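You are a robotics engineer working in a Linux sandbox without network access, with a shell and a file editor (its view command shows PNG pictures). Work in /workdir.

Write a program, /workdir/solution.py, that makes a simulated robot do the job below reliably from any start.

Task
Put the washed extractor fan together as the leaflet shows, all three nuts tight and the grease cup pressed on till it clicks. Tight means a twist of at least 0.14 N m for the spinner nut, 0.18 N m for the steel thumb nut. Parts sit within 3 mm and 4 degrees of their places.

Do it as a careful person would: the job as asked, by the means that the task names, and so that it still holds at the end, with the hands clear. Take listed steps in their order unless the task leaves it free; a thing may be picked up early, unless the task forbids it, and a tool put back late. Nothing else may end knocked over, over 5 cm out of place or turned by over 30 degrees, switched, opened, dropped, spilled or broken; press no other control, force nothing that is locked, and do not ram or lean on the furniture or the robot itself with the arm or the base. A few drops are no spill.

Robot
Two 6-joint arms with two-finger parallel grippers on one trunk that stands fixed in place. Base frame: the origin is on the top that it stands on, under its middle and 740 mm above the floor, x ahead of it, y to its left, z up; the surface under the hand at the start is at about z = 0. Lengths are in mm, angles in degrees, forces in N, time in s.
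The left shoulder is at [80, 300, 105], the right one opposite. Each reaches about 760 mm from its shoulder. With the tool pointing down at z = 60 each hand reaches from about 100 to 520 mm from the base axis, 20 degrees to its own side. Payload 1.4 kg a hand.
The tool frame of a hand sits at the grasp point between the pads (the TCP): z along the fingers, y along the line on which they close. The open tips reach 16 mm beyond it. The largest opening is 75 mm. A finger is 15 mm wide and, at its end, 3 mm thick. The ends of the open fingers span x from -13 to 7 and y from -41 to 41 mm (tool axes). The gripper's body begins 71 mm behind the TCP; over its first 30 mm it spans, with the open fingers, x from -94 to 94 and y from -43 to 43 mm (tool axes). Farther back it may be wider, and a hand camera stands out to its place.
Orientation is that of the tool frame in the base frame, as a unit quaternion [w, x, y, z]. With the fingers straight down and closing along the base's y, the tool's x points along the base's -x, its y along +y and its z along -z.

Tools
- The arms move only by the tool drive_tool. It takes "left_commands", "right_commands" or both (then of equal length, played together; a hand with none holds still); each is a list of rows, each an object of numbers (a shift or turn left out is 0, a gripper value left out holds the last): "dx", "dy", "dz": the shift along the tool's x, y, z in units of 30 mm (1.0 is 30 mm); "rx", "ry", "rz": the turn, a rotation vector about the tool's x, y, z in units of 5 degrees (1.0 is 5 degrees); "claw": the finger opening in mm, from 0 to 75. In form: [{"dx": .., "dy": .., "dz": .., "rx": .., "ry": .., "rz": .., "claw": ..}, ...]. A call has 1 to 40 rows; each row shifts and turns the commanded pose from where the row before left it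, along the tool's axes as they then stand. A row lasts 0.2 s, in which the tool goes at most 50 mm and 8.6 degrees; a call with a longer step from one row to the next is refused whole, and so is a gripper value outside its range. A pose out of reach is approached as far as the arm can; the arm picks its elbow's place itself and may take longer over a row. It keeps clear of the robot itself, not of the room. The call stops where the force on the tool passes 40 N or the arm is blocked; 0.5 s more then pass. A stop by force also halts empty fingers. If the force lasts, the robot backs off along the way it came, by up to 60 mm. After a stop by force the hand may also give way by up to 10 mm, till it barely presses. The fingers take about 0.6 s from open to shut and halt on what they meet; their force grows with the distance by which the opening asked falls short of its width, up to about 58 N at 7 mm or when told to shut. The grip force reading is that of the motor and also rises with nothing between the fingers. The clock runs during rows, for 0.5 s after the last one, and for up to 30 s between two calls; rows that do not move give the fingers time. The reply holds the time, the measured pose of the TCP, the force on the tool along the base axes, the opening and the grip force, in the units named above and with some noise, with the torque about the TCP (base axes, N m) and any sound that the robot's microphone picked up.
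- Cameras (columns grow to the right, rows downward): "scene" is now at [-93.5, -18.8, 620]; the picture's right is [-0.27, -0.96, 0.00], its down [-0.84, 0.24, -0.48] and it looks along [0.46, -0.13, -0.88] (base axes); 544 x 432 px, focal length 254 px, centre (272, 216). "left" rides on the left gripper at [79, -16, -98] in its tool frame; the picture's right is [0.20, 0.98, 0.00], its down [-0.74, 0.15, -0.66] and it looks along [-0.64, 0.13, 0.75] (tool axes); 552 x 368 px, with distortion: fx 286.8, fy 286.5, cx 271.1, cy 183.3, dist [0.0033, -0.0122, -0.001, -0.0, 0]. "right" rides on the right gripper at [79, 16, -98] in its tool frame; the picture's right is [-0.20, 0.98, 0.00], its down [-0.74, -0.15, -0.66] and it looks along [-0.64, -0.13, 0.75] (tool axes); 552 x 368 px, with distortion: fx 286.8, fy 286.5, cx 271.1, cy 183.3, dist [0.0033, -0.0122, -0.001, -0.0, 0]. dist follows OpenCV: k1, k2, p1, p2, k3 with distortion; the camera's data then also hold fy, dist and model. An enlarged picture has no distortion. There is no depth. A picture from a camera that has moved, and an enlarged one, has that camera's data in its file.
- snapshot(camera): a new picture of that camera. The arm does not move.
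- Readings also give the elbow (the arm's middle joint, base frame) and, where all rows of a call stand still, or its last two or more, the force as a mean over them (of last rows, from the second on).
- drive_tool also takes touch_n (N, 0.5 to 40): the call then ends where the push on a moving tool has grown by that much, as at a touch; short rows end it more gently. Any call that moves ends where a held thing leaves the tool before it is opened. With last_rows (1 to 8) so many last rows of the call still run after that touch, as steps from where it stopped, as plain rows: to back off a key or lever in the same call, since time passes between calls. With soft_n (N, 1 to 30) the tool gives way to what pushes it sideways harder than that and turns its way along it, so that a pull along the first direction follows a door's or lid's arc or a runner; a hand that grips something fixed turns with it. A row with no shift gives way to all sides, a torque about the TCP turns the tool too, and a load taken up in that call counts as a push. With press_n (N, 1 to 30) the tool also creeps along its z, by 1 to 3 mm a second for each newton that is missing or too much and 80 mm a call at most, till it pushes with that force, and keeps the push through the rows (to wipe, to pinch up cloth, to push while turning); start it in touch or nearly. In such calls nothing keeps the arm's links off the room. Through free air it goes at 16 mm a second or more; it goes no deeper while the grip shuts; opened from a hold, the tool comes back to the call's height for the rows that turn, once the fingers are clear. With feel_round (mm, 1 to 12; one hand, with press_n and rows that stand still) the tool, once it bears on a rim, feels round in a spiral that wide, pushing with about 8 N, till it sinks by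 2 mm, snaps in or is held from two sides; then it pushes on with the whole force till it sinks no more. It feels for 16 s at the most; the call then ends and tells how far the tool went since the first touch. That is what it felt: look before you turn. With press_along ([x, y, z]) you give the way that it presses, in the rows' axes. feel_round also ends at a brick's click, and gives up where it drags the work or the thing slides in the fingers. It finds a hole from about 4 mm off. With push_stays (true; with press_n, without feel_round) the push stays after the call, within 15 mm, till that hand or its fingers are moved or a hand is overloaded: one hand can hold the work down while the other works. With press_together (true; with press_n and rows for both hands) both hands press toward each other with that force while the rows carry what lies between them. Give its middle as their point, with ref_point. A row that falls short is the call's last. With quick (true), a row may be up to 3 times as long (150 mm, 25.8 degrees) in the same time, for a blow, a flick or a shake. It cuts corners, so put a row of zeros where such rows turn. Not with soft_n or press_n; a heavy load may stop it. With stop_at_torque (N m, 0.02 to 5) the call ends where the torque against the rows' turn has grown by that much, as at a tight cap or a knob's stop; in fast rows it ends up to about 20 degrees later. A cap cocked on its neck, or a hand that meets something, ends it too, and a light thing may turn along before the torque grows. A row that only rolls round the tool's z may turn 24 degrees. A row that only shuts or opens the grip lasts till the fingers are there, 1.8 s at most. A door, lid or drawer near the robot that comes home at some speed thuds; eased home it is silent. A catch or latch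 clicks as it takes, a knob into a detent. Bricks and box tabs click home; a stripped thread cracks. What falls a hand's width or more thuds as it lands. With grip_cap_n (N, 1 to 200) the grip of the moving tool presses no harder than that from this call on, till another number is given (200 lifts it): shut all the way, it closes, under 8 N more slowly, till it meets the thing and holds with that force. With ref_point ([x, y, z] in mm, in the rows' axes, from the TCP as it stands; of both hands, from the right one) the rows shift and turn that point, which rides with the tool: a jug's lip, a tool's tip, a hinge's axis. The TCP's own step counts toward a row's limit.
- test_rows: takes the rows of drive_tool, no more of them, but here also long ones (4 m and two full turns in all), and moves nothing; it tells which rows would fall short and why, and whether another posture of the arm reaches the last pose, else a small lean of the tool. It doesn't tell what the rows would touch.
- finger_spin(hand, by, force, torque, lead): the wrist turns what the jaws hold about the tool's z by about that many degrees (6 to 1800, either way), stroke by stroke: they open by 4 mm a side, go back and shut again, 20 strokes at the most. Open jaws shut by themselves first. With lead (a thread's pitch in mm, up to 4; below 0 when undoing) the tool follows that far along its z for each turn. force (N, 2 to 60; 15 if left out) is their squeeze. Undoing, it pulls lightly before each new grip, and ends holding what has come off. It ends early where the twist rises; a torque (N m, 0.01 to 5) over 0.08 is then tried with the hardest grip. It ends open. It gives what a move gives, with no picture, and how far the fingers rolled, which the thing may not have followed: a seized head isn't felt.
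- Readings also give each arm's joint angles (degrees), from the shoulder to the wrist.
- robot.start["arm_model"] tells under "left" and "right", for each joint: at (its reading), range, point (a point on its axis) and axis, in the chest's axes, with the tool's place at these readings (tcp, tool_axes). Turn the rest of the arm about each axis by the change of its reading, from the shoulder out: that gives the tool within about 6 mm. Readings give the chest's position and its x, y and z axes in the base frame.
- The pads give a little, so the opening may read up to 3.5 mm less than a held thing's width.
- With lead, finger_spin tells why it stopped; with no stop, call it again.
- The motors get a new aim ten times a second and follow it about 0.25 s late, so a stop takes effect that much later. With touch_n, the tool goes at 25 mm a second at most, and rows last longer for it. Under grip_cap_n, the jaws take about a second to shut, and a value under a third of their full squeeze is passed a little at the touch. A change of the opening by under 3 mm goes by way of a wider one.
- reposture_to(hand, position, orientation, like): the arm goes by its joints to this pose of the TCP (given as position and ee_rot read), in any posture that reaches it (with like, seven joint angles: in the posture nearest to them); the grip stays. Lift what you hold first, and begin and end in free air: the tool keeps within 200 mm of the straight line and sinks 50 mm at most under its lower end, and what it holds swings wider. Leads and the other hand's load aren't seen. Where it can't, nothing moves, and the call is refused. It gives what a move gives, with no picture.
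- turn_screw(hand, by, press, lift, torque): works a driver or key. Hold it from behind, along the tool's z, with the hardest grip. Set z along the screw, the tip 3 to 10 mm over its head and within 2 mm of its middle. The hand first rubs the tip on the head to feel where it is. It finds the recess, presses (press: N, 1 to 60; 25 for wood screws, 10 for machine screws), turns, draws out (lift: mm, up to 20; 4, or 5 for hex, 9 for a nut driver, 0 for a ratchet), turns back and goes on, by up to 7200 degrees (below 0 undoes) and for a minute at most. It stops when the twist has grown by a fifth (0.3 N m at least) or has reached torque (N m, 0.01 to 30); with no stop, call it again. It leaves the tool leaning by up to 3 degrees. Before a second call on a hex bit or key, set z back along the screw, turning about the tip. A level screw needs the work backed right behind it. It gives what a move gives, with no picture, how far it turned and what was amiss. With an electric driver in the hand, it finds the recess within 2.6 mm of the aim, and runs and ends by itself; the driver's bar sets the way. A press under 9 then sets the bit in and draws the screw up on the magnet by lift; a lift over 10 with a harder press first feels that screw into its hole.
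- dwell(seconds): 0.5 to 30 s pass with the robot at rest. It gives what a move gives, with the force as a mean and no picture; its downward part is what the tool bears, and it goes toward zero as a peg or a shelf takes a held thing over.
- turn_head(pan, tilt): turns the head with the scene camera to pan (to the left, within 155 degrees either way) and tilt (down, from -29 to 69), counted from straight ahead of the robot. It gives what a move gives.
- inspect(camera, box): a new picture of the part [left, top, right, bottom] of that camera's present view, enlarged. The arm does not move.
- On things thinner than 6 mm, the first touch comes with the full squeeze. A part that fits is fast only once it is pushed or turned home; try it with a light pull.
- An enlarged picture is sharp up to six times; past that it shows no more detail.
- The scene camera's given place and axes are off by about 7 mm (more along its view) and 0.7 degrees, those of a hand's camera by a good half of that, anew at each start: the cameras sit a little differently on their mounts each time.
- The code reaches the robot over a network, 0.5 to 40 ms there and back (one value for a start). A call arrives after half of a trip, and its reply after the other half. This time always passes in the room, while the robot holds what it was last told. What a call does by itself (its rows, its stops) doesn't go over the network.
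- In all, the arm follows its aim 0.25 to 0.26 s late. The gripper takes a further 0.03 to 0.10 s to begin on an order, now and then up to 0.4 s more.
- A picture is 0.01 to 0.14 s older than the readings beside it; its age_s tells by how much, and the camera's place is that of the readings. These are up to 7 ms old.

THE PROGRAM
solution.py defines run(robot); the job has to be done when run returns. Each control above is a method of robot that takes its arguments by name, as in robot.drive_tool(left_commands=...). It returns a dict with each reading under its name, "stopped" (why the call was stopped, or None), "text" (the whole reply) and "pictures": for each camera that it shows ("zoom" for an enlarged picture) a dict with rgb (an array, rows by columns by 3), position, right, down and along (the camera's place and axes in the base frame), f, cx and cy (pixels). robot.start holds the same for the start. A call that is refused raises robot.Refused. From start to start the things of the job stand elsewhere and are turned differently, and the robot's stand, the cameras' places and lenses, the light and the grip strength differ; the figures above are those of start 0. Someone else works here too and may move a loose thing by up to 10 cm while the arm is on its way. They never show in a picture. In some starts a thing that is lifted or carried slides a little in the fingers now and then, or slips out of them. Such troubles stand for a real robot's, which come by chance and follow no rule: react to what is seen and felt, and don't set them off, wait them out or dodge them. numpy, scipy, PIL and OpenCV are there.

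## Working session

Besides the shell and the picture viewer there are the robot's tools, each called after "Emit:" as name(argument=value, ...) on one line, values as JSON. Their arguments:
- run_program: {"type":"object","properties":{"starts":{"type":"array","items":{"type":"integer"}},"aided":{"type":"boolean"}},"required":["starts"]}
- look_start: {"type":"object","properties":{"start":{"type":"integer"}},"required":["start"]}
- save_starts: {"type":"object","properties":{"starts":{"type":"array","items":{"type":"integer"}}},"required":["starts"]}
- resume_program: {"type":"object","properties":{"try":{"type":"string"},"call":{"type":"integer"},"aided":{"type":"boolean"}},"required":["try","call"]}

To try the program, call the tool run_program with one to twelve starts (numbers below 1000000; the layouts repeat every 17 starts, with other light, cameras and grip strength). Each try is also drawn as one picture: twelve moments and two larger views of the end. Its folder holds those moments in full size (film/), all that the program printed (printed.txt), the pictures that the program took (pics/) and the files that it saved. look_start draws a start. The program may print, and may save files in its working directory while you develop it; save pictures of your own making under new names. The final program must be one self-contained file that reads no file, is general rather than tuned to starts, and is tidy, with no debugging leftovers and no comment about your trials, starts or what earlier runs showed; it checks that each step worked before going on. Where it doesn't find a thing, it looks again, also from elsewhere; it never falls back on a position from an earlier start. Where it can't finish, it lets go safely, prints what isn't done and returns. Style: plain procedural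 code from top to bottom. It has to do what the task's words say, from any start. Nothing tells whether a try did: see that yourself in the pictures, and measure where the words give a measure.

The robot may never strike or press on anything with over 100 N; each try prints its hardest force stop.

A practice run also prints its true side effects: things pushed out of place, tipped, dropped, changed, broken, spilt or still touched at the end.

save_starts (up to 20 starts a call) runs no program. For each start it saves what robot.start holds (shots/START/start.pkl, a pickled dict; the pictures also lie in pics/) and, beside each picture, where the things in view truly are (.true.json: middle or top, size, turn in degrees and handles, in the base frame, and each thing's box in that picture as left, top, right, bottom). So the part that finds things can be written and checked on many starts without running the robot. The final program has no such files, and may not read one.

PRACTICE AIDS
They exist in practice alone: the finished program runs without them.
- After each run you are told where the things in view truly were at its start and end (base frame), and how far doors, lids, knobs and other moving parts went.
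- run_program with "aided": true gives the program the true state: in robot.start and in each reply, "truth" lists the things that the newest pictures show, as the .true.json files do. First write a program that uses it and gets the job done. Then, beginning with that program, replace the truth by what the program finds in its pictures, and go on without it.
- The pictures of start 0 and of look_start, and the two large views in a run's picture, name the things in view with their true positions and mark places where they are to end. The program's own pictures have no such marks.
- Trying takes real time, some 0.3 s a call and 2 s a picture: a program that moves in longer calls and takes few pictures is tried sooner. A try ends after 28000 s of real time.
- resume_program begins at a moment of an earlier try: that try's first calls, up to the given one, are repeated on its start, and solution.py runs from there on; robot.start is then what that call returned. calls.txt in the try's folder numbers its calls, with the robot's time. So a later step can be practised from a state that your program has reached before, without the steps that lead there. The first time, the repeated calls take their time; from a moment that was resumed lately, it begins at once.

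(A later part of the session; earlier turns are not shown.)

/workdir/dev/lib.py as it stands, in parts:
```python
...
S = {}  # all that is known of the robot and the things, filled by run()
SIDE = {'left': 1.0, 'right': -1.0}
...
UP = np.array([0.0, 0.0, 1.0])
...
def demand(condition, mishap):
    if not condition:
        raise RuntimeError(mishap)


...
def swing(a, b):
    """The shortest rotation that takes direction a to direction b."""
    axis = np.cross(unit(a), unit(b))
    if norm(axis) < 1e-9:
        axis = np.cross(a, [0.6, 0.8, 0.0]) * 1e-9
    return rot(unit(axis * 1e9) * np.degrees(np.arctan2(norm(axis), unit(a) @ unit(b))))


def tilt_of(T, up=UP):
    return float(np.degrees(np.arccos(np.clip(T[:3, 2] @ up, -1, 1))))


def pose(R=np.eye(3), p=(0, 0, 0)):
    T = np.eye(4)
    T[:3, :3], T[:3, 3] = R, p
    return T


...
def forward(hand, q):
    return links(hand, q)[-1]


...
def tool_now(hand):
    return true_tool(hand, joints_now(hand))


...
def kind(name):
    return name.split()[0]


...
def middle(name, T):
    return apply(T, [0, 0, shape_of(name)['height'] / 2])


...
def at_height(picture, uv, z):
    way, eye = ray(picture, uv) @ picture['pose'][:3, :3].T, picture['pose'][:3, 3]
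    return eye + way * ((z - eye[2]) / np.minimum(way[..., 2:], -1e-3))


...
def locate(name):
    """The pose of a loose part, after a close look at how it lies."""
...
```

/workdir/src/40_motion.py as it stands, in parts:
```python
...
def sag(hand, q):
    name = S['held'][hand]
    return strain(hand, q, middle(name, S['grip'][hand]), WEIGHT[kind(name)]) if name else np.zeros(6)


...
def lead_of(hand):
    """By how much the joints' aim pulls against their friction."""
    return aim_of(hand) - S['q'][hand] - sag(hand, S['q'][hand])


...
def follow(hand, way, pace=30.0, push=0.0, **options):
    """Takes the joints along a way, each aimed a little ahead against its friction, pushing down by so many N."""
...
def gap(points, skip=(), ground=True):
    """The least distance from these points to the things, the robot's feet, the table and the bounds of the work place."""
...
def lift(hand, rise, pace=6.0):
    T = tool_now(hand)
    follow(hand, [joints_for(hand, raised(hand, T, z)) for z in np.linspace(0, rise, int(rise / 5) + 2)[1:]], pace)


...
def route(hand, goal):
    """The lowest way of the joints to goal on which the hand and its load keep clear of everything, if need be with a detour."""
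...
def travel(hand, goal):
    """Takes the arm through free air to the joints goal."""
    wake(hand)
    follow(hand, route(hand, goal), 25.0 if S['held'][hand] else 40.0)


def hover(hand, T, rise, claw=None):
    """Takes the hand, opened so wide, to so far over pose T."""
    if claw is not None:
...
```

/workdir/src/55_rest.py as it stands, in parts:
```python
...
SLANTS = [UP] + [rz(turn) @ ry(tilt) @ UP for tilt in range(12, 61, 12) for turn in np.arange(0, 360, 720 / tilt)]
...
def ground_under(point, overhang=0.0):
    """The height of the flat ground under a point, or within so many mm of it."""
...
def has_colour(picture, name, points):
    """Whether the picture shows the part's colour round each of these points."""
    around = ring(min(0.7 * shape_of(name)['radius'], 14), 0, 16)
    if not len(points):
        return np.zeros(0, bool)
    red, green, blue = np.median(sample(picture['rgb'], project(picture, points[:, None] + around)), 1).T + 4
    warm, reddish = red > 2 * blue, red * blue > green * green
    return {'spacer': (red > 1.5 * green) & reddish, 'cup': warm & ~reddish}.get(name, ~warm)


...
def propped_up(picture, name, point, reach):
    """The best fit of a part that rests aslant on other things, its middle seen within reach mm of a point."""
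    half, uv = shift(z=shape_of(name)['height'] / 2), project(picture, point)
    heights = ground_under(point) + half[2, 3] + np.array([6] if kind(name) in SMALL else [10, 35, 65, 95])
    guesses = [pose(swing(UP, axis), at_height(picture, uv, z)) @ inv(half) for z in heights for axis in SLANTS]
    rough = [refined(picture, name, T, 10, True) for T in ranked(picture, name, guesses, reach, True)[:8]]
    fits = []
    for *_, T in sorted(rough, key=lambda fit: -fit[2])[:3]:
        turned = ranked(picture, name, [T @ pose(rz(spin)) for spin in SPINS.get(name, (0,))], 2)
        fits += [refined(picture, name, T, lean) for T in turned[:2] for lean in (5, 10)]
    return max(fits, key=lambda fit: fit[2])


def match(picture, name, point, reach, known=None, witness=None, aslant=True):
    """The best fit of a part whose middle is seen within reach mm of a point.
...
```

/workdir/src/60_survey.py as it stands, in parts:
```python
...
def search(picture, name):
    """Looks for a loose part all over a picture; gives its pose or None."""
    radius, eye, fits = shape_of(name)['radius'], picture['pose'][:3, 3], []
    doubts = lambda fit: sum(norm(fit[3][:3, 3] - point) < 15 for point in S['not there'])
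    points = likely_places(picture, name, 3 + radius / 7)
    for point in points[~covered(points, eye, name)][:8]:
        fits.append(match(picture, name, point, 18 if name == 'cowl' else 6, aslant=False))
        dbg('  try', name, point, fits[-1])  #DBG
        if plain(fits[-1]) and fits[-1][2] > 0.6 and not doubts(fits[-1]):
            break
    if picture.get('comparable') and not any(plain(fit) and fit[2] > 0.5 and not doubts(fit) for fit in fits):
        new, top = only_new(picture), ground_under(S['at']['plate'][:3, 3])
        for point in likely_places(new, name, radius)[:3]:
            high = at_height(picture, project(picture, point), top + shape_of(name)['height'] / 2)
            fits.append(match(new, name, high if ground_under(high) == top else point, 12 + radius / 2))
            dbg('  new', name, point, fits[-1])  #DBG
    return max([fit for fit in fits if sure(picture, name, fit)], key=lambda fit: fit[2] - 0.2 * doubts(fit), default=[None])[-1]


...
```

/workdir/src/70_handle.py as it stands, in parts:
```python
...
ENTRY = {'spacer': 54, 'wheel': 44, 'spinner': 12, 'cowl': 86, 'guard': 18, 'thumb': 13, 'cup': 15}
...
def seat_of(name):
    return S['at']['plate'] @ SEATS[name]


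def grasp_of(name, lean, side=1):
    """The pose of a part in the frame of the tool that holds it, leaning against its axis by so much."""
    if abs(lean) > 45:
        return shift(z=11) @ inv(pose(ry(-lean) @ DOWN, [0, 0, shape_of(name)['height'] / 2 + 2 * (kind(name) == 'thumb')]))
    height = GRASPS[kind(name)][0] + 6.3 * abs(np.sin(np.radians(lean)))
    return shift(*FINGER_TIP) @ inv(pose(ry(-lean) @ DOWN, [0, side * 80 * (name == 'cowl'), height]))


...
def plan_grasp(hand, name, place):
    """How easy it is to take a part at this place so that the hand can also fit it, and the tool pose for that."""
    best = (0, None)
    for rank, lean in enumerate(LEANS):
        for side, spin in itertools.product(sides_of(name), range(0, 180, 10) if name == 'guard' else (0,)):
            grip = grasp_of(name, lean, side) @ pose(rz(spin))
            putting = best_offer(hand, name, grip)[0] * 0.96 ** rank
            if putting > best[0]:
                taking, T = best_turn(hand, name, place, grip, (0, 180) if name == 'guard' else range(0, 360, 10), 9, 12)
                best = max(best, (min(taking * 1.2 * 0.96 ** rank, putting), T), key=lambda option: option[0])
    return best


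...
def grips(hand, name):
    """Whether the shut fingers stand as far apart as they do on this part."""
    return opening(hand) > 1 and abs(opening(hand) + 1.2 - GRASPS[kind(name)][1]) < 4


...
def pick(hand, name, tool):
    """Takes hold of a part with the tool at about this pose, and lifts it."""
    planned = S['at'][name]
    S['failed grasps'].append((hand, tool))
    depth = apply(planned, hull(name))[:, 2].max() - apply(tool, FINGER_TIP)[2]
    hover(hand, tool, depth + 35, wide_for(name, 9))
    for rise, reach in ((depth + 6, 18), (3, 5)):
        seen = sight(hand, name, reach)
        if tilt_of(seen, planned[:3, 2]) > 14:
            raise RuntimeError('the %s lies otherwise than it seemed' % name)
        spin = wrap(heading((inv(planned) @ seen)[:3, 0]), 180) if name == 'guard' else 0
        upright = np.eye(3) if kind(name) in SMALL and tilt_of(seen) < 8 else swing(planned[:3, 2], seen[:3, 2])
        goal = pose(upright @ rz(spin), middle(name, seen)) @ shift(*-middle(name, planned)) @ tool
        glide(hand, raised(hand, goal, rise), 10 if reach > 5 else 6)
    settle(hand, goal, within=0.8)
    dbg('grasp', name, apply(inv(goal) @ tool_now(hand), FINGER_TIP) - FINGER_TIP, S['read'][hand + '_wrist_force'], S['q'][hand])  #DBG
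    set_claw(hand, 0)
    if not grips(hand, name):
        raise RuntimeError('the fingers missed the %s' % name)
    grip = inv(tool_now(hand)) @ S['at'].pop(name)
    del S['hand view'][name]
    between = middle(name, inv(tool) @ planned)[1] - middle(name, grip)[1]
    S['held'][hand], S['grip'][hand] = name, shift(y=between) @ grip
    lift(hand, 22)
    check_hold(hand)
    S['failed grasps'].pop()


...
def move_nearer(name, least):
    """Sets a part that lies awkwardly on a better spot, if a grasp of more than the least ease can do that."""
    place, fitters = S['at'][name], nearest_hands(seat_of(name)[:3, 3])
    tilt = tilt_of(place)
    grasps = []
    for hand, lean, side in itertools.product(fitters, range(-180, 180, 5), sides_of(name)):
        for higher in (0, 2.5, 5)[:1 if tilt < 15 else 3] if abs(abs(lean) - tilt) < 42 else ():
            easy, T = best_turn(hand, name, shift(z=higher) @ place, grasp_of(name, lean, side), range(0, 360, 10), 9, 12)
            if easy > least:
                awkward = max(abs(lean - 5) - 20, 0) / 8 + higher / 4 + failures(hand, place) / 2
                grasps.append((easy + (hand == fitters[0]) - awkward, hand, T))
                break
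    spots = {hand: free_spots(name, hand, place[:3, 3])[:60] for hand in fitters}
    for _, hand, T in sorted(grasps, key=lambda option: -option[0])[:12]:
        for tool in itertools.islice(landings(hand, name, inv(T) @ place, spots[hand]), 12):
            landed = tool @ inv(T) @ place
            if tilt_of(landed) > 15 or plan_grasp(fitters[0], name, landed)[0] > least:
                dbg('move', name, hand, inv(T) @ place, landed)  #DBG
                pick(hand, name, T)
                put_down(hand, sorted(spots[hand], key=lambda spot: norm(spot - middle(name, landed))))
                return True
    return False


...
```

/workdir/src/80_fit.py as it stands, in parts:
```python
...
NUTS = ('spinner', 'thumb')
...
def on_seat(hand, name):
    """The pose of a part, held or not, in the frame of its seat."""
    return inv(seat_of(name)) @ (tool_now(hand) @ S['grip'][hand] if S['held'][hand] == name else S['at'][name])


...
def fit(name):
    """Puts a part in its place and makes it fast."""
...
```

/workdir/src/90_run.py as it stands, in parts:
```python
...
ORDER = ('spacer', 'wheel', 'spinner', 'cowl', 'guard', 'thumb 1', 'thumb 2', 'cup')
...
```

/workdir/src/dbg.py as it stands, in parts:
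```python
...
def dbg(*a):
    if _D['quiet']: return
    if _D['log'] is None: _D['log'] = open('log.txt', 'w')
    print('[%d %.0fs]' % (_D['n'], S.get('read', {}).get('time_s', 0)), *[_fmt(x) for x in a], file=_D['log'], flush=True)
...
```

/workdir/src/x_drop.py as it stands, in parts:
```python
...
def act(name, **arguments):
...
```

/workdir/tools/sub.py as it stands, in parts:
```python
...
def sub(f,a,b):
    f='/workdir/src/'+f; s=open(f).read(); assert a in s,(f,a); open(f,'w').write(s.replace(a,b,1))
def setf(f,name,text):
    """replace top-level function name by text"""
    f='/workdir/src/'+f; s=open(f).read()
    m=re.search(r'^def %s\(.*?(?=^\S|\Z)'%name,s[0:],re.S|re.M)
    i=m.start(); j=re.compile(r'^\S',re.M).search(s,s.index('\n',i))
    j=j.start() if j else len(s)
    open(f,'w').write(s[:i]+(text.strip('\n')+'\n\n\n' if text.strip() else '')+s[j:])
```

```bash
cd /workdir/src; cat 80_fit.py 90_run.py dbg.py x_drop.py x_full.py
```

```text
# ---------------------------------------------------------------- fitting the parts

NUTS = ('spinner', 'thumb')
PITCH = 1.0
LIGHT_GRIP = 28  # N
TIGHT = 0.42  # N m, well over what the nuts must have, since the joints' friction shows in the reading


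def on_seat(hand, name):
    """The pose of a part, held or not, in the frame of its seat."""
    return inv(seat_of(name)) @ (tool_now(hand) @ S['grip'][hand] if S['held'][hand] == name else S['at'][name])


def measure(hand, name, reach=3.0):
    """Fits the tool, and a part that is held over the plate or sits on it, to the views of two cameras.

    Tells whether the part was seen."""
    if follow_plate() > 5:
        raise RuntimeError('the plate has moved')
    held, plate, tool, pad = S['held'][hand] == name, S['at']['plate'], tool_now(hand), shift(z=10)
    part = seat_of(name) @ on_seat(hand, name)
    near = np.vstack([apply(part, hull(name)), apply(seat_of(name) @ shift(z=max(0, ENTRY[kind(name)] - 20)), hull(name))])
    pictures = [photo(hand, near, 12), photo(hand, apply(plate, hull('plate')), 10), photo('scene', near, 30)]
    tool_at = lambda x: tool @ step(x[:6])
    part_at = lambda x: tool_at(x) @ pad @ step(x[6:]) @ inv(tool @ pad) @ part if held else part @ step(x[6:])
    layers, others = [], []
    for p in pictures:
        eye = (lambda x: inv(S['scene'])) if p['camera'] == 'scene' else (lambda x: inv(tool_at(x) @ S['mount'][hand]))
        layers += [(p, shape_of(name), lambda x, eye=eye: eye(x) @ part_at(x)), (p, SHAPES['plate'], lambda x, eye=eye: eye(x) @ plate)]
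        others += scenery(p, ['plate', name])
    spread = [1.5, 0.5, 1.5, 2, 3, 2] if held else [1.5, 1.5, 3, 2, 2, 2]
    x, marks = align(layers + others, [1.2, 1.2, 1.2, 0.25, 0.25, 0.25, *spread], reach, rounds=9)
    dbg('measure', name, x, [m[:2] for m in marks[:6]]); dbg_draw('measure' + name, layers + others, x)  #DBG
    if sum(found * share for found, share, _ in marks[0:6:2]) <= 0.5 * sum(share for _, share, _ in marks[0:6:2]):
        return False
    S['errors'][hand][6:9] += apply(tool_at(x), FINGER_TIP) - apply(tool, FINGER_TIP)
    if held:
        S['grip'][hand] = inv(tool_now(hand)) @ part_at(x)
    else:
        S['at'][name] = part_at(x)
    dbg_state(hand, name)  #DBG
    return True


def offer(hand, name):
    """Brings the held part over its seat; gives the pose, in the plate's frame, in which it is to go on."""
    for _ in range(2):
        easy, tool = best_offer(hand, name, S['grip'][hand])
        if easy < 0:
            raise RuntimeError('the %s cannot be fitted as it is held' % name)
        before = S['grip'][hand]
        hover(hand, tool, ENTRY[kind(name)] + 24)
        check_hold(hand)
        if norm(turn_of(inv(before) @ S['grip'][hand])) < 3:
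            break
    return inv(S['at']['plate']) @ tool @ before


def put_on(hand, name):
    """Lines the held part up over its seat and lowers it as far as it goes by itself."""
    entry, stop, seat = ENTRY[kind(name)], STOP.get(kind(name), 0.0), offer(hand, name)
    over = lambda rise, x=0, y=0: S['at']['plate'] @ shift(x, y, rise) @ seat @ inv(S['grip'][hand])
    holes = lambda: apply(S['grip'][hand], [(x, 0, 0) for x in POSTS] if name == 'guard' else [(0, 0, 0)])
    height = lambda: on_seat(hand, name)[2, 3]
    glide(hand, over(entry + 10), 6)
    demand(measure(hand, name, 5), 'the %s is not seen over its seat' % name)
    if name == 'cowl':
        settle(hand, over(entry + 8), holes(), 2)
        glide(hand, over(16), 5)
        entry = 5
    for x, y, _ in [(0, 0, 0), (0, 0, 0), *ring(1.3, 0, 5)]:
        glide(hand, over(entry + 5), 4)
        settle(hand, over(entry + 4), holes(), 1.2)
        demand(measure(hand, name), 'the %s is not seen over its seat' % name)
        settle(hand, over(entry + 2.2, x, y), holes(), 0.45)
        dbg_state(hand, name)  #DBG
        dip(hand, height() - max(entry - 5, stop))
        dbg_state(hand, name)  #DBG
        glide(hand, over(max(entry - 8, stop - 1)), 2)
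        dbg_state(hand, name)  #DBG
        if height() < max(entry - 8, stop) + 3.5:
            lower_till_it_rests(hand, over(stop), 4)
            dbg_state(hand, name)  #DBG
            if height() < stop + 2:
                return
    raise RuntimeError('the %s does not go on' % name)


def nut_hold(name, grip, turn, rise):
    return seat_of(name) @ pose(rz(turn), (0, 0, rise)) @ inv(grip)


def widest_stroke(name, rise):
    """The hand and hold that can turn a nut farthest, and the turns at which that stroke begins and ends."""
    best = (0,)
    for rank, hand in enumerate(nearest_hands(seat_of(name)[:3, 3])):
        for lean in range(0, 36, 5):
            grip = shift(z=1) @ grasp_of(name, lean)
            good = [ease(hand, nut_hold(name, grip, turn, 0), name, 6, rise) > 0 for turn in range(0, 360, 5)]
            for first in range(72):
                count = next((k for k in range(41) if not good[(first + k) % 72]), 41)
                if count > 6 and count * (1 - lean / 120) * 0.8 ** rank > best[0]:
                    best = (count * (1 - lean / 120) * 0.8 ** rank, hand, grip, 5 * (first + count - 1), 5 * first)
    if not best[0]:
        raise RuntimeError('there is no room to turn the %s' % name)
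    return best[1:]


def twist_of(hand):
    return S['read'][hand + '_wrist_torque'][2]


def swing_round(hand, name, T, turn, rise=0.0, **options):
    """Carries the tool from pose T round a nut's axis."""
    seat = seat_of(name)
    way = [joints_for(hand, seat @ pose(rz(t * turn), (0, 0, t * rise)) @ inv(seat) @ T)
           for t in np.linspace(0, 1, int(abs(turn) / 5) + 2)[1:]]
    return follow(hand, way, **options)


def tighten(hand, name, room):
    """Turns the gripped nut on by small steps; True once it bears the full twist, or nearly that while the fingers slip round it."""
    first, turn, twists = tool_now(hand), 0.0, [0.15] * 12
    while turn < room and max(twists[-5:]) > 0.1:
        turn += float(np.clip((TIGHT + 0.15 - twists[-1]) / 0.16, 0.7, 3.5))
        if not follow(hand, [joints_for(hand, seat_of(name) @ pose(rz(-turn)) @ inv(seat_of(name)) @ first)], rest=3, stop_at_torque=1.0):
            break
        twists.append(twist_of(hand))
        dbg('   tighten', turn, 0, twist_of(hand), S['read'][hand + '_wrist_force'], opening(hand), S['read'][hand + '_grasp_force'], dbg_nut(hand, name))  #DBG
        if min(twists[-2:]) > TIGHT or np.mean(twists[-12:]) > 0.75 * TIGHT:
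            return True
    return False


def screw_down(name):
    """Turns a nut that sits on its thread down, stroke by stroke with a light grip, and tightens it."""
    hand, grip, start, end = widest_stroke(name, STOP[kind(name)] + 1)
    dbg('strokes', hand, start, end, tilt_of(grip, -UP))  #DBG
    half_way = (start + end) / 2
    turn_now = lambda: half_way + wrap(heading((inv(seat_of(name)) @ tool_now(hand) @ grip)[:3, 0]) - half_way)
    hover(hand, nut_hold(name, grip, half_way, 0), 34, wide_for(name, 8))
    if not sits(hand, name, STOP[kind(name)]):
        S['fitted'].remove(name)
        raise RuntimeError('the %s has come off its thread' % name)
    rise = float(np.clip(on_seat(hand, name)[2, 3], 0, STOP[kind(name)] + 1))
    glide(hand, nut_hold(name, grip, half_way, rise), 5)
    stiff, drift = False, np.zeros(3)
    for stroke in range(int((rise / PITCH + 2) * 360 / (start - end)) + 3):
        goal = nut_hold(name, grip, start, rise)
        swing_back = [joints_for(hand, shift(*-drift * t) @ nut_hold(name, grip, turn_now() * (1 - t) + start * t, rise + 8 * t * (1 - t)))
                      for t in np.linspace(0, 1, 30)[1:]]
        follow(hand, swing_back, spin=16)
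        drift = np.clip(drift + 0.6 * (apply(tool_now(hand), FINGER_TIP) - apply(goal, FINGER_TIP)), -4, 4)
        settle(hand, goal, within=1.2, tries=3)
        set_claw(hand, 0, 200 if stiff else LIGHT_GRIP)
        if not grips(hand, name):
            raise RuntimeError('the fingers missed the %s' % name)
        tight = stiff and tighten(hand, name, start - end)
        if not tight:
            if stiff:
                set_claw(hand, 0, LIGHT_GRIP)
            before = turn_now()
            sink = min(PITCH * (before - end) / 360, rise)
            ran = swing_round(hand, name, tool_now(hand), end - before, -sink, spin=10, push=1.5 if stroke < 3 else 0.5, stop_at_torque=0.12)
            stiff, rise = not ran or twist_of(hand) > 0.17, max(rise - PITCH * (before - turn_now()) / 360, 0)
        dbg('stroke', stroke, rise, turn_now(), stiff, apply(inv(nut_hold(name, grip, turn_now(), rise) @ grip) @ tool_now(hand) @ grip, [0, 0, 0]), S['read'][hand + '_wrist_force'], twist_of(hand), opening(hand), drift, dbg_nut(hand, name))  #DBG
        lean_on(hand, 0, stop_at_torque=5)
        set_claw(hand, wide_for(name, 7))
        if tight:
            S['at'][name] = seat_of(name)
            lift(hand, 28)
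            return hand
    raise RuntimeError('the %s does not get tight' % name)


def press_home(hand):
    """Presses the held cup down, harder and harder, till it clicks."""
    for force in range(6, 37, 3):
        if S['clicked']:
            return
        lean_on(hand, strain(hand, S['q'][hand], middle('cup', S['grip'][hand]), -force), pace=4, rest=2)
        dbg('press', force); dbg_state(hand, 'cup')  #DBG
    if not S['clicked']:
        raise RuntimeError('the cup does not click')


def sits(hand, name, rise=0.0):
    """Whether a part is seen on its seat, or at most so far over it."""
    seen, T = measure(hand, name, 5), on_seat(hand, name)
    return seen and norm(T[:2, 3]) < 2.6 and T[2, 3] < rise + 3.3 and tilt_of(T) < 3.5 + rise / 2


def fetch(name):
    """Gets a part into a hand that can fit it and gives that hand, or None if the part has slid into its place already."""
    for count in range(6):
        place, plans = locate(name), [(0, None, None)]
        for rank, hand in enumerate(nearest_hands(seat_of(name)[:3, 3])):
            if tilt_of(place) < 15 and plans[-1][0] < 2.4:
                easy, tool = plan_grasp(hand, name, place)
                plans.append((easy * 0.85 ** (rank + failures(hand, place)), hand, tool))
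        easy, hand, tool = max(plans, key=lambda plan: plan[0])
        dbg('plan', name, hand, easy, tool)  #DBG
        if hand and name != 'cup' and norm(on_seat(hand, name)[:3, 3]) < 15:
            hover(hand, tool, 45, wide_for(name, 9))
            if sits(hand, name, STOP.get(kind(name), 0.0)):
                return None
        elif easy < (1.9 if count < 2 else 0.01) and move_nearer(name, 1.3 * easy):
            continue
        if not hand:
            break
        pick(hand, name, tool)
        return hand
    raise RuntimeError('no hand can take the %s' % name)


def fit(name):
    """Puts a part in its place and makes it fast."""
    if name not in S['fitted']:
        hand = next((hand for hand in SIDE if S['held'][hand] == name), None) or fetch(name)
        dbg_save('fetched ' + name)  #DBG
        if hand:
            put_on(hand, name)
            dbg_save('on ' + name)  #DBG
            if name == 'cup':
                press_home(hand)
            let_go(hand, tool_now(hand) @ S['grip'][hand])
            if not (S['clicked'] if name == 'cup' else sits(hand, name, STOP.get(kind(name), 0.0))):
                raise RuntimeError('the %s does not sit right' % name)
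        S['fitted'].append(name)
        dbg_save('placed ' + name)  #DBG
    if kind(name) in NUTS and not sits(screw_down(name), name):
        raise RuntimeError('the %s is tight but not down' % name)
    dbg_save('done ' + name)  #DBG


# ---------------------------------------------------------------- the whole job

ORDER = ('spacer', 'wheel', 'spinner', 'cowl', 'guard', 'thumb 1', 'thumb 2', 'cup')


def begin(robot):
    S.clear()
    S.update({'robot': robot, 'start': robot.start, 'chance': np.random.default_rng(0), 'hands': [],
              'q': {}, 'play': {}, 'aim': dict.fromkeys(SIDE), 'parked': dict.fromkeys(SIDE, False),
              'errors': {hand: np.zeros(18) for hand in SIDE}, 'mount': dict(CAMERA_MOUNT),
              'at': {}, 'held': dict.fromkeys(SIDE), 'grip': {}, 'fitted': [], 'clicked': False,
              'scene view': {}, 'hand view': {}, 'earlier': (None, None), 'not there': [], 'failed grasps': []})
    take_readings(robot.start)


def look_round():
    """Takes the arms out of the way and finds the board, the plate, the leaflet and the parts."""
    for hand in SIDE:
        if not S['parked'][hand]:
            lift(hand, 130, 25)
            follow(hand, [READY, PARKED[hand]], 40)
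            S['parked'][hand] = True
    if 'plate' not in S['at']:
        act('turn_head', pan=float(S['chance'].uniform(-15, 15)) if 'scene' in S else 0.0, tilt=60)
        S.pop('scene', None)
    survey(*ORDER)


def back_off(hand, keep):
    """Gets a hand clear after a mishap. A part that is still well held is kept, or else put down."""
    name = S['held'][hand]
    if name and (not grips(hand, name) or S['clicked']):
        place = seat_of(name) @ on_seat(hand, name)
        if norm(on_seat(hand, name)[:2, 3]) < 8:
            S['at'][name] = seat_of(name) @ pose(rz(heading((inv(seat_of(name)) @ place)[:3, 0])), (0, 0, STOP.get(kind(name), 0)))
        S['fitted'] += [name] * S['clicked']
        name = S['held'][hand] = None
    lean_on(hand, 0, pace=8)
    if not name:
        set_claw(hand, max(opening(hand), 4) + 10)
        return lift(hand, 35)
    x, y, rise = on_seat(hand, name)[:3, 3]
    lift(hand, max(15, (ENTRY[kind(name)] + 24 - rise) * (np.hypot(x, y) < 25)))
    if not keep:
        put_down(hand, free_spots(name, hand, tool_now(hand)[:3, 3]))


def set_down_here(hand):
    """Lowers the held part straight down till something bears it, and lets go."""
    T, grip = tool_now(hand), S['grip'][hand]
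    points = apply(T @ grip, hull(S['held'][hand]))
    drop = next(drop for drop in itertools.count() if gap(points - drop * UP) < 1)
    lower_till_it_rests(hand, shift(z=-drop) @ T, 9)
    let_go(hand, tool_now(hand) @ grip)


def recover(keep):
    for hand in SIDE:
        for attempt in range(0 if S['parked'][hand] or 'plate' not in S['at'] else 4):
            try:
                if attempt == 3 and S['held'][hand] and not keep:
                    set_down_here(hand)
                else:
                    back_off(hand, keep)
                break
            except RuntimeError as trouble:
                print('While backing off: %s.' % trouble)
                dbg('TROUBLE backing off', trouble)  #DBG


def persist(tries, action, *arguments):
    """Does a step, and again after each mishap; tells whether it came off."""
    for attempt in range(tries):
        try:
            action(*arguments)
            return True
        except (RuntimeError, ValueError) as trouble:
            print('Mishap: %s.' % trouble)
            dbg_trouble(trouble)  #DBG
            recover(keep=attempt % 2 == 0 and attempt < tries - 1)
    return False


def run(robot):
    begin(robot)
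    to_do = list(ORDER)
    if persist(4, look_round):
        for hand in SIDE:
            persist(3, calibrate, hand)
        dbg_save('calibrated')  #DBG
        while to_do and S['hands'] and persist(10, fit, to_do[0]):
            print('Fitted: %s.' % to_do.pop(0))
        for hand in SIDE:
            persist(3, park, hand)
    print('Not done: %s.' % ', '.join(to_do) if to_do else 'The fan is put together.')


import pickle, time, os
np.set_printoptions(precision=2, suppress=True, linewidth=220)
_D = dict(n=0, k=0, truth={}, t0=time.time(), log=None, quiet=False)
def _fmt(a):
    if isinstance(a, (float, np.floating)): return '%.2f' % a
    if isinstance(a, (list, tuple)): return '(' + ' '.join(_fmt(b) for b in a) + ')'
    if isinstance(a, np.ndarray) and a.shape == (4, 4): return 'P%s z%s h%.1f' % (a[:3, 3], a[:3, 2].round(3).tolist(), heading(a[:3, 0]))
    return str(a)
def dbg(*a):
    if _D['quiet']: return
    if _D['log'] is None: _D['log'] = open('log.txt', 'w')
    print('[%d %.0fs]' % (_D['n'], S.get('read', {}).get('time_s', 0)), *[_fmt(x) for x in a], file=_D['log'], flush=True)
def dbg_call(name, arguments, reply):
    _D['n'] += 1
    if reply.get('truth'): _D['last_truth'] = reply['truth']
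    known = ('time_s', 'left_', 'right_', 'chest', 'head pan', 'left joints', 'right joints')
    extra = [l for l in reply['text'].split('\n') if not l.startswith(known)]
    if name not in ('inspect', 'snapshot') and (extra or reply['stopped']) and not (name == 'test_rows' and 'short' not in reply['text']):
        dbg('   !', name, reply['stopped'], extra)
def dbg_truth(word):
    return [(t['centre'], t['yaw'], t['tilt']) for t in _D.get('last_truth', []) if {'thumb': 'steel'}.get(kind(word), word) in t['name']]
def dbg_image(layers, x):
    ims = []
    poses = [l[2](x) for l in layers]
    for p in {id(l[0]): l[0] for l in layers}.values():
        im = p['rgb'].copy(); im[p['mask']] = im[p['mask']] * 0.7 + np.array([60, 0, 0])
        for i, (pic, shape, place) in enumerate(layers):
            if pic is not p or ('circles' not in shape and 'lines' not in shape): continue
            others = [(o[1], N) for j, (o, N) in enumerate(zip(layers, poses)) if j != i and o[0] is p]
            for u, v in np.rint(visible(p, shape, poses[i], others)[1]).astype(int):
                im[v, u] = (0, 255, 0) if shape is not SHAPES['plate'] else (255, 0, 255)
        ims.append(im)
    H = max(i.shape[0] for i in ims)
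    return np.hstack([np.pad(i, ((0, H - i.shape[0]), (0, 0), (0, 0))) for i in ims[:3]])
def dbg_draw(tag, layers, x):
    if _D['quiet']: return
    os.makedirs('dbg', exist_ok=True); _D['k'] += 1
    cv2.imwrite('dbg/%04d_%d_%s.jpg' % (_D['n'], _D['k'], tag.replace(' ', '')), dbg_image(layers, x)[..., ::-1], [cv2.IMWRITE_JPEG_QUALITY, 93, cv2.IMWRITE_JPEG_SAMPLING_FACTOR, cv2.IMWRITE_JPEG_SAMPLING_FACTOR_444])
def dbg_save(tag):
    os.makedirs('state', exist_ok=True)
    dbg('SAVE', tag, 'real %.0f cpu %.0f rss %.0f' % (time.time() - _D['t0'], time.process_time(), __import__('resource').getrusage(0).ru_maxrss / 1024))
    pickle.dump(({k: v for k, v in S.items() if k not in ('robot',)} | {'scene view': {}, 'hand view': {}, 'earlier': S['earlier'] if tag == 'trouble' and _D.get('troubles', 0) < 9 or tag.startswith('fetched') and 0 else (None, None)}, _D['n']), open('state/%d.pkl' % _D['n'], 'wb'))
def dbg_load(robot, path):
    s, n = pickle.load(open(path, 'rb')); S.update(s); S['robot'] = robot; _D['n'] = n
    take_readings(robot.start)


def dbg_panorama(picture):
    if _D.get('pano'): return
    _D['pano'] = 1
    p = {k: v for k, v in picture.items() if k not in ('gx', 'gy')}; p['rgb'] = cv2.imencode('.png', p['rgb'])[1]; p['mask'] = cv2.imencode('.png', p['mask'].astype(np.uint8))[1]
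    pickle.dump((p, S['start'].get('truth'), _D.get('last_truth')), open('pano.pkl', 'wb'))
def dbg_show(tag, picture, name, T):
    dbg_draw(tag, [(picture, shape_of(name), seen_at(picture, T))] + scenery(picture, [name]), None)
def dbg_state(hand, name):
    r = S['read']
    dbg('   at', on_seat(hand, name), 'F', np.array(r[hand + '_wrist_force']), 'M', np.array(r[hand + '_wrist_torque']), 'w', opening(hand), 'T', dbg_truth(name), dbg_truth('plate'))
import traceback
def dbg_trouble(e):
    tb = traceback.extract_tb(e.__traceback__)
    dbg('TROUBLE', repr(e), ' > '.join('%s:%d' % (f.name, f.lineno) for f in tb[1:]))
    _D['troubles'] = _D.get('troubles', 0) + 1
    try:
        ims = [S['robot'].snapshot(camera=c)['pictures'][c]['rgb'][:368] for c in ['scene'] + [h for h in SIDE if not S['parked'][h]]]
        _D['n'] += len(ims)
        os.makedirs('dbg', exist_ok=True); cv2.imwrite('dbg/%04d_trouble.jpg' % _D['n'], np.hstack(ims)[..., ::-1])
    except Exception as x: dbg('no picture', x)
    dbg_save('trouble')
    if _D['troubles'] >= _D.get('max_troubles', 8): raise KeyError('too many troubles')
def dbg_nut(hand, name):
    if not _D.get('watch nuts'): return ''
    photo(hand, seat_of(name)[:3, 3], 60)
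    t = min(dbg_truth(name), key=lambda t: norm(t[0] - seat_of(name)[:3, 3]), default=None)
    return 'NUT', t and (t[0][2], t[1]), [p[1] for p in dbg_truth('plate')]
def dbg_resume(robot):
    import glob
    found = []
    for log in sorted(glob.glob('/workdir/runs/*/log.txt'))[::-1]:
        for l in open(log):
            if ' SAVE ' in l and abs(float(l.split()[1][:-2]) - robot.start['time_s']) < 6:
                path = log[:-7] + 'state/%s.pkl' % l.split()[0][1:]
                s = pickle.load(open(path, 'rb'))[0]
                found.append((sum(norm(np.subtract(s['read'][h + '_position'], robot.start[h + '_position'])) for h in SIDE) + abs(s['read']['time_s'] - robot.start['time_s']), path))
    d, path = min(found)
    dbg_load(robot, path); dbg('resumed', path, d)




# practice only: lets each part go once during its carry, to exercise the recovery
_D['max_troubles'] = 40; _D['dropped'] = set(); _D['row limit'] = 12
_act, _trouble = act, dbg_trouble
def act(name, **arguments):
    stack = [f.name for f in traceback.extract_stack()]
    hand = next((h for h in SIDE if h + '_commands' in arguments), None)
    if hand and 'offer' in stack and 'travel' in stack and S['held'][hand] and S['held'][hand] not in _D['dropped']:
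        rng = _D.setdefault('rng', np.random.default_rng(int(abs(S['scene'][0, 3]) * 1e4)))
        _D['dropped'].add(S['held'][hand])
        rows = arguments[hand + '_commands']; k = int(rng.integers(1, min(len(rows), _D['row limit']) + 1))
        dbg('INJECT', S['held'][hand], k, len(rows))
        rows = rows[:k + 1]; rows[k - 1]['claw'] = min(75, opening(hand) + 12)
        _act(name, **{hand + '_commands': rows})
        return dict(_act(name, **{hand + '_commands': [{'claw': 0}]}), stopped='injected drop')
    return _act(name, **arguments)
def dbg_trouble(e):
    _trouble(e)
    n = _D['per part', len(S['fitted'])] = _D.get(('per part', len(S['fitted'])), 0) + 1 + ('not found' in str(e))
    if n >= 5: raise KeyError('stuck')
_run = run
def run(robot):
    try: _run(robot)
    except Exception:
        dbg('CRASH', traceback.format_exc()); print('CRASH')
    dbg('END real %.0f' % (time.time() - _D['t0']))
```

```bash
cd /workdir/dev; cat d5.py drops.py d4.py; cat ../tools/sub.py; cat ../tools/sum.sh; nproc; free -g
```

```text
from drops import *
import time
C=[c for a in sys.argv[2].split(',') for c in cases(a)]
if len(sys.argv)>3: C=[c for c in C if re.search(sys.argv[3],c[0]+c[2])]
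k,m=map(int,sys.argv[1].split('/'))
os.makedirs('/tmp/d5',exist_ok=True)
for run,sv,name,a,b,t in C[k::m]:
    state(run,sv); parked(); S['at'].pop(name,None); S['earlier']=(0,thumbnail(pano(run,a))); p=pano(run,b); p['comparable']=True
    rec=[]; lib.dbg=lambda *a: rec.append(a)
    t0=time.time(); T=search(p,name)
    others=[v[:3,3] for n,v in S['at'].items() if kind(n)==kind(name)]
    tr=max(t,key=lambda u:min([norm(u[:2]-o[:2]) for o in others],default=0)) if t else [300,0,0,0,-1]
    print(run[4:],name,'%.0fs'%(time.time()-t0),'true',[int(x) for x in tr],'None' if T is None else 'off %s tilt %d'%((middle(name,T)-tr[:3]).round().astype(int),tilt_of(T)),
      ' '.join('%s%d/%d/%d'%(r[0][2]=='n' and 'N' or '',100*r[3][0],100*r[3][1],100*r[3][2]) for r in rec if r[3][2]>0.15 or r[0][2]=='n'),flush=True)
    im=p['rgb'] if T is None else dbg_image([(p,shape_of(name),seen_at(p,T))]+scenery(p,[name]),None)
    cv2.imwrite('/tmp/d5/%s_%s_%d.png'%(run[4:],name.replace(' ',''),sv),crop(p,tr[:3],shape_of(name)['radius']*1.3+25,300)(im)[...,::-1])
# offline cases: (run, state number, name, first call of the panorama before, after, truth)
from devtools import *
import os
def panos(run):
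    L=[l.split() for l in open('../runs/%s/calls.txt'%run) if l[0].isdigit()]; out=[]; k=0
    for w in L:
        k=k+1 if w[3]=='inspect' else 0
        if k==12: out.append(int(w[0])-11)
    return out
def cases(pre):
    for d in sorted(glob.glob('../runs/%s'%pre)):
        run=d.split('/')[-1]; L=open(d+'/log.txt').read().split('\n'); P=panos(run)
        for i,l in enumerate(L):
            if 'TROUBLE R' in l and ('injected' in l or 'left the' in l):
                n=int(l[1:].split()[0]); sv=next(int(m[1:].split()[0]) for m in L[i:] if 'SAVE trouble' in m)
                name=re.search(r'hold (\w+( \d)?) ',next(m for m in L[i::-1] if '] hold ' in m)).group(1)
                f=next((m for m in L[i:] if ' found %s'%name in m or ' locate %s'%name in m),None)
                if f is None: continue
                t=[[float(x) for x in re.findall(r'-?[\d.]+',g)] for g in re.findall(r'\(\([-\d. ]+\) [-\d.]+ [-\d.]+\)',f)]
                yield run,sv,name,max(p for p in P if p<n),min(p for p in P if p>n),t
def parked():
    for h in SIDE: S['q'][h]=PARKED[h].copy(); S['parked'][h]=True; S['held'][h]=None
def pano(run,first):
    calls=[int(l.split()[0]) for l in open('../runs/%s/calls.txt'%run) if 'inspect' in l]
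    files=sorted(glob.glob('../runs/%s/pics/*_zoom.png'%run),key=lambda f:int(re.findall(r'(\d+)_zoom',f)[0]))
    it=iter(files[calls.index(first):])
    def act(name,**a):
        f=next(it); j=json.load(open(f[:-3]+'json'))
        return {'pictures':{'zoom':dict(j,rgb=cv2.imread(f)[...,::-1].copy())}}
    lib.act=act; lib._D['pano']=1
    return panorama()
def crop(p,point,r,size=200):
    u,v=project(p,np.array(point,float)); k=r*p['f']/apply(inv(p['pose']),point)[2]
    M=np.array([[size/2/k,0,size/2-u*size/2/k],[0,size/2/k,size/2-v*size/2/k]])
    return lambda im: cv2.warpAffine(im,M,(size,size),flags=cv2.INTER_LINEAR)
from d1 import *
for f in [f for a in sys.argv[1:] if a[0]!='-' for f in sorted(glob.glob('../runs/%s/pano.pkl'%a))]:
    p,truth=load(f)
    find_board(p); level(p,find_plate(p)); find_leaflet(p)
    d=S['at']['plate'][:3,3]-[u for u in truth if 'plate' in u['name']][0]['centre']; d[2]=0
    rec=[]
    lib.dbg=lambda *a: rec.append(a) if a[0]=='  try' else None
    review(p,BY_SIZE)
    out=[]
    for n in BY_SIZE:
        tr=[];fa=[]
        for _,m,pt,fit in rec:
            if m!=n: continue
            e=min([norm((np.array(u['centre'])+d-middle(n,fit[3]))[:2]) for u in truth if words[kind(n)] in u['name']])
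            (tr if e<16 else fa).append(fit)
        g=lambda L: '%d/%d/t%d'%(100*max(L,key=lambda f:f[2])[2],100*max(L,key=lambda f:f[2])[0],tilt_of(max(L,key=lambda f:f[2])[3])) if L else '-'
        out.append('%s %s|%s'%(n[:3],g(tr),g(fa)))
    print(f.split('/')[2][9:],'  '.join(out),flush=True)
import re
def sub(f,a,b):
    f='/workdir/src/'+f; s=open(f).read(); assert a in s,(f,a); open(f,'w').write(s.replace(a,b,1))
def setf(f,name,text):
    """replace top-level function name by text"""
    f='/workdir/src/'+f; s=open(f).read()
    m=re.search(r'^def %s\(.*?(?=^\S|\Z)'%name,s[0:],re.S|re.M)
    i=m.start(); j=re.compile(r'^\S',re.M).search(s,s.index('\n',i))
    j=j.start() if j else len(s)
    open(f,'w').write(s[:i]+(text.strip('\n')+'\n\n\n' if text.strip() else '')+s[j:])
#!/bin/bash
cd /workdir/runs
for d in $1*; do echo "== $d $(grep -c 'SAVE done' $d/log.txt)/8 $(grep END $d/log.txt)"; grep -e TROUBLE -e CRASH -e '^[A-Za-z]*Error' $d/log.txt | sed 's/RuntimeError//; s/:[0-9]* >/ >/g' | cut -c1-${2:-200}; done
2
               total        used        free      shared  buff/cache   available
Mem:               3           0           2           0           1           3
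Swap:              0           0           0
```

```bash
cd /workdir/dev; cat > /tmp/e.py <<'E'
from sub import *
sub('55_rest.py',"(red > 1.5 * green) & reddish","(red > 1.2 * green) & reddish")
sub('55_rest.py',"""    guesses = [pose(swing(UP, axis), at_height(picture, uv, z)) @ inv(half) for z in heights for axis in SLANTS]
""","""    axes = [side * axis for side in ((1, -1) if kind(name) in ('spinner', 'thumb', 'cup') else (1,)) for axis in SLANTS]
    guesses = [pose(swing(UP, axis), at_height(picture, uv, z)) @ inv(half) for z in heights for axis in axes]
""")
sub('60_survey.py',"""            fits.append(match(new, name, high if ground_under(high) == top else point, 12 + radius / 2))
""","""            found, share, proof, T = match(new, name, high if ground_under(high) == top else point, 12 + radius / 2)
            fits.append((found, share, proof + 0.15, T))
""")
E
PYTHONPATH=../tools python3 /tmp/e.py; ../src/build.sh x_drop.py x_full.py; (python3 d5.py 0/2 '028*,027*' > /tmp/a.txt &  python3 d5.py 1/2 '028*,027*' > /tmp/b.txt; wait); sort /tmp/a.txt /tmp/b.txt | cut -c1-170
```

```text
2057 ../solution.py
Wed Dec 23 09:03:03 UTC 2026
start60 thumb 2 1s true [262, -101, 16, -30, 0] off [5 4 0] tilt 0 84/100/68
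start61 thumb 2 7s true [275, 54, 19, -169, 46] None 66/100/16 65/100/23 N65/100/38 N0/0/15 N0/0/15
start64 spacer 1s true [261, -523, 13, -121, 0] off [1 0 0] tilt 0 93/100/91
start68 cowl 0s true [405, 6, 58, -138, 7] off [2 5 6] tilt 6 96/100/60
start68 guard 1s true [343, -297, 25, -40, 4] off [ 5  3 -2] tilt 3 92/76/97
start68 spacer 0s true [248, -376, 13, 143, 0] off [2 5 0] tilt 0 95/100/81
start68 spinner 0s true [293, -342, 18, -175, 0] off [3 5 0] tilt 1 89/100/79
start68 thumb 1 1s true [299, -386, 16, 47, 0] off [2 4 0] tilt 0 89/100/63
start68 wheel 2s true [253, -14, 32, 74, 11] off [0 2 5] tilt 10 88/100/58
start69 spacer 2s true [287, 41, 29, 44, 25] off [ 5  7 -6] tilt 22 81/100/39 N93/100/98
start71 spacer 2s true [294, 115, 30, -72, 29] off [ 4 -5 -7] tilt 34 78/100/33 N95/100/81
start73 spacer 2s true [197, 229, 20, -68, 56] off [-7 -4 -1] tilt 57 N90/100/106
start75 cowl 13s true [444, 276, 68, -121, 11] off [-7  9  6] tilt 11 N93/100/79 N63/100/37 N64/100/33
start75 cup 1s true [504, 214, 20, 72, 169] off [ 2 14 -5] tilt 169 91/88/78
start75 guard 1s true [462, -148, 18, -54, 0] off [ 0 11 -1] tilt 0 91/100/129
start75 spacer 0s true [209, -11, 13, 132, 0] off [-1 10 -1] tilt 1 94/100/81
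start75 spinner 0s true [415, -69, 18, -68, 0] off [-2 11  0] tilt 0 91/100/85
start75 thumb 1 1s true [418, -89, 16, -7, 0] off [-2 11  0] tilt 0 90/100/77
start75 thumb 2 1s true [257, 68, 28, -124, 0] off [-2 10  1] tilt 0 93/100/56 91/100/49 76/100/30
start75 wheel 2s true [358, 161, 42, -28, 17] off [-3 14 -3] tilt 16 94/98/52
start76 cowl 0s true [470, 428, 53, 18, 0] off [-10  -3   6] tilt 0 94/100/61
start76 cup 1s true [408, 127, 24, 165, 180] off [-9 -1  1] tilt 179 98/72/79
start76 guard 1s true [346, -258, 18, 83, 0] off [-12   1   1] tilt 0 94/100/134
start76 spacer 1s true [352, -76, 13, 25, 0] off [-9  0  0] tilt 0 91/100/88
start76 spinner 3s true [405, -79, 23, -101, 89] off [-9  0  0] tilt 89 68/100/38 80/100/61 66/100/21 N68/100/53 N0/0/15 N0/0/15
start76 thumb 1 1s true [173, -187, 16, 106, 0] off [-11   1   0] tilt 0 88/100/69
start76 thumb 2 1s true [269, -62, 16, -152, 0] off [-10   0   0] tilt 0 85/100/69
start76 wheel 0s true [277, 289, 24, 103, 0] off [-7 -3  0] tilt 0 95/100/64
start77 spacer 1s true [246, 92, 13, 165, 0] off [ 3  5 -1] tilt 0 90/100/77
start77 spinner 4s true [340, 200, 30, 37, 180] off [-5  3  9] tilt 178 82/92/37 82/92/37 N79/92/53 N72/76/39 N61/100/20
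start77 wheel 2s true [217, 445, 24, 159, 0] off [4 2 2] tilt 0 95/100/56
start79 cowl 0s true [450, 304, 53, 6, 0] off [-10  -7   6] tilt 0 96/100/60
start79 cup 3s true [505, 223, 22, 57, 163] off [-3 -4 -1] tilt 162 76/100/55 N92/100/99
start79 guard 1s true [430, -328, 18, 172, 0] off [-8 -6  1] tilt 0 95/100/139
start79 spacer 1s true [322, -69, 19, 27, 90] off [-6 -5  1] tilt 89 81/100/63
start79 spinner 1s true [202, 0, 18, 68, 0] off [-7 -5  1] tilt 0 98/100/108
start79 thumb 1 1s true [263, -339, 16, -162, 0] off [-7 -5  0] tilt 0 95/100/84
start79 thumb 2 1s true [194, -135, 16, -8, 0] off [-7 -5  0] tilt 1 86/100/77
start79 wheel 0s true [301, 297, 24, -120, 0] off [-2  0  1] tilt 0 94/100/63
start80 cowl 21s true [430, 445, 68, 87, 12] off [-8 -6  5] tilt 11 63/96/16 N94/100/79 N55/95/37 N28/95/1
start80 spacer 1s true [254, -4, 13, -12, 0] off [-12   0  -1] tilt 0 91/100/89
start80 spacer 1s true [278, 153, 25, 55, 0] off [-8 -1 -1] tilt 0 89/100/81
start80 spinner 1s true [210, 16, 18, -168, 0] off [-12   0   1] tilt 0 88/100/76
start80 wheel 3s true [242, 449, 24, -151, 0] off [0 2 1] tilt 0 89/100/53
start82 spacer 1s true [286, -414, 13, 14, 0] off [1 2 0] tilt 0 95/100/91
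start82 wheel 14s true [320, -115, 41, 15, 18] off [-3  2 -2] tilt 17 N93/100/76 N34/97/4 N18/100/4
start83 spacer 1s true [246, 81, 25, 25, 0] off [-5  9  1] tilt 0 N88/100/91
start84 cowl 21s true [462, 254, 67, -7, 18] off [-7  3  6] tilt 17 N95/94/68 N74/100/34 N66/100/42
start84 spacer 1s true [241, 228, 13, -93, 0] off [-2  5  0] tilt 0 91/100/92
start84 spinner 1s true [251, -135, 18, -160, 0] off [-4  4  1] tilt 0 94/100/100
start84 wheel 3s true [203, 438, 24, 143, 0] off [2 3 0] tilt 0 91/100/56
```

```bash
cd /workdir/dev; cat > /tmp/e.py <<'E'
from sub import *
setf('40_motion.py','aim_of','''
def set_aim(hand, q):
    """Commands joints close to the present ones outright, not as a step from the last command; tells whether the robot took them."""
    T, side = forward(hand, q), SIDE[hand]
    try:
        act('reposture_to', hand=hand, position=T[:3, 3].tolist(),
            orientation=np.roll(Rotation.from_matrix(T[:3, :3]).as_quat(), 1).tolist(),
            like=np.array([-side * q[0], q[1], 0, q[2], q[3], 90 + side * q[4], side * q[5]]).tolist())
    except RuntimeError:
        return False
    return True


def aim_of(hand):
    """The joints as commanded; at the start and after a call that was cut short they are set anew."""
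    if S['aim'][hand] is None:
        q = S['q'][hand] + sag(hand, S['q'][hand])
        S['aim'][hand] = q if set_aim(hand, q) else S['q'][hand]
    return S['aim'][hand]
''')
sub('40_motion.py',"""    follow(hand, route(hand, goal), 25.0 if S['held'][hand] else 40.0)
""","""    follow(hand, route(hand, goal), 25.0 if S['held'][hand] else 40.0)
    _q = S['q'][hand]  #DBG
    set_aim(hand, aim_of(hand))
    abs(S['q'][hand] - _q).max() > 0.3 and dbg('resync', S['q'][hand] - _q, lead_of(hand))  #DBG
""")
sub('70_handle.py','''def grasp_of(''','''def way_out(name, place):
    """How far a part at this place must rise to be well clear of what it goes on."""
    x, y, rise = (inv(seat_of(name)) @ place)[:3, 3]
    return max(22, (ENTRY[kind(name)] + 20 - rise) * (np.hypot(x, y) < 25))


def grasp_of(''')
sub('70_handle.py',"""    if not grips(hand, name):
        raise RuntimeError('the fingers missed the %s' % name)
    grip = inv""","""    if not grips(hand, name):
        S['not there'].append(S['at'][name][:3, 3])
        raise RuntimeError('the fingers missed the %s' % name)
    grip = inv""")
sub('70_handle.py',"    lift(hand, 22)\n","    lift(hand, way_out(name, planned))\n")
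sub('70_handle.py',"""    tilt = tilt_of(place)
    grasps = []
""","""    tilt, rise, grasps = tilt_of(place), way_out(name, place) - 10, []
""")
sub('70_handle.py',"range(0, 360, 10), 9, 12)\n            if easy > least","range(0, 360, 10), 9, rise)\n            if easy > least")
sub('90_run.py',"""    x, y, rise = on_seat(hand, name)[:3, 3]
    lift(hand, max(15, (ENTRY[kind(name)] + 24 - rise) * (np.hypot(x, y) < 25)))
""","""    lift(hand, way_out(name, tool_now(hand) @ S['grip'][hand]))
""")
sub('80_fit.py','''def fetch(name):''','''def clear_way(name):
    """Moves the nearest thing that may keep the hands from a part; if that was fitted, it goes back on once the part is out."""
    centre = middle(name, S['at'][name])[None]
    distance = lambda other: gap(centre, skip=[rest for rest in S['at'] if rest != other], ground=False)
    fast = [other for other in S['fitted'] if other != S['fitted'][-1] or kind(other) in NUTS]
    for other in sorted((other for other in BY_SIZE if other in S['at'] and other not in (name, *fast)), key=distance):
        if other in S['fitted'] and distance(other) < 40:
            S['fitted'].remove(other)
            demand(move_nearer(other, 0), 'the %s cannot be taken off' % other)
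            locate(name)
            moved = move_nearer(name, 0)
            fit(other)
            return moved
        if other not in S['fitted'] and distance(other) < 60 and move_nearer(other, 0):
            return True
    return False


def fetch(name):''')
sub('80_fit.py',"""        if not hand:
            break
        pick(hand, name, tool)
        return hand
""","""        if hand:
            pick(hand, name, tool)
            return hand
        if not clear_way(name):
            break
""")
sub('80_fit.py','''    """Puts a part in its place and makes it fast."""
    if name not in S['fitted']:
''','''    """Puts a part in its place and makes it fast."""
    if name not in S['fitted']:
        for earlier in ORDER[len(S['fitted']):ORDER.index(name)]:
            fit(earlier)
''')
sub('90_run.py',"""ORDER = ('spacer', 'wheel', 'spinner', 'cowl', 'guard', 'thumb 1', 'thumb 2', 'cup')


""","")
sub('80_fit.py',"NUTS = (","ORDER = ('spacer', 'wheel', 'spinner', 'cowl', 'guard', 'thumb 1', 'thumb 2', 'cup')\nNUTS = (")
E
PYTHONPATH=../tools python3 /tmp/e.py; ../src/build.sh x_drop.py x_full.py; grep -n 'SAVE\|TROUBLE\|plan ' ../runs/028_start77/log.txt | cut -c1-160 | tail -20; cat ../src/x_nut.py
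```

```text
2090 ../solution.py
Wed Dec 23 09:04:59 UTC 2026
115:[270 298s] SAVE fetched wheel real 745 cpu 117 rss 245
127:[288 316s] SAVE on wheel real 773 cpu 120 rss 245
130:[295 319s] SAVE placed wheel real 779 cpu 121 rss 245
131:[295 319s] SAVE done wheel real 779 cpu 121 rss 245
133:[309 325s] plan spinner left 3.28 P[141.56 189.93  20.17] z[0.196, 0.049, -0.979] h-170.2
139:[321 340s] SAVE fetched spinner real 805 cpu 124 rss 245
141:[323 345s] TROUBLE RuntimeError('injected drop') fit:1771 > put_on:1610 > offer:1601 > hover:877 > travel:870 > follow:673 > drive:658
142:[325 345s] SAVE trouble real 811 cpu 125 rss 245
151:[343 354s] plan spinner None 0 None
152:[343 354s] TROUBLE RuntimeError('no hand can take the spinner') fit:1768 > fetch:1762
153:[344 354s] SAVE trouble real 845 cpu 133 rss 249
162:[357 354s] plan spinner None 0 None
163:[357 354s] TROUBLE RuntimeError('no hand can take the spinner') fit:1768 > fetch:1762
164:[358 354s] SAVE trouble real 885 cpu 142 rss 249
179:[387 382s] plan spinner None 0 None
180:[387 382s] TROUBLE RuntimeError('no hand can take the spinner') fit:1768 > fetch:1762
181:[388 382s] SAVE trouble real 934 cpu 153 rss 309
196:[417 400s] plan spinner None 0 None
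197:[417 400s] TROUBLE RuntimeError('no hand can take the spinner') fit:1768 > fetch:1762
198:[418 400s] SAVE trouble real 971 cpu 163 rss 311
_tighten = tighten
def tighten(hand, name, room):
    ok = _tighten(hand, name, room)
    if ok:
        lean_on(hand, 0); first = tool_now(hand)
        for turn in np.arange(0.7, 9, 0.7):
            follow(hand, [joints_for(hand, seat_of(name) @ pose(rz(turn)) @ inv(seat_of(name)) @ first)], rest=2)
            dbg('   loosen', turn, turn_of(tool_now(hand) @ inv(first))[2], twist_of(hand), dbg_nut(hand, name))
    return ok
def run(robot):
    dbg_resume(robot); _D['watch nuts'] = True
    screw_down(S['fitted'][-1])
```

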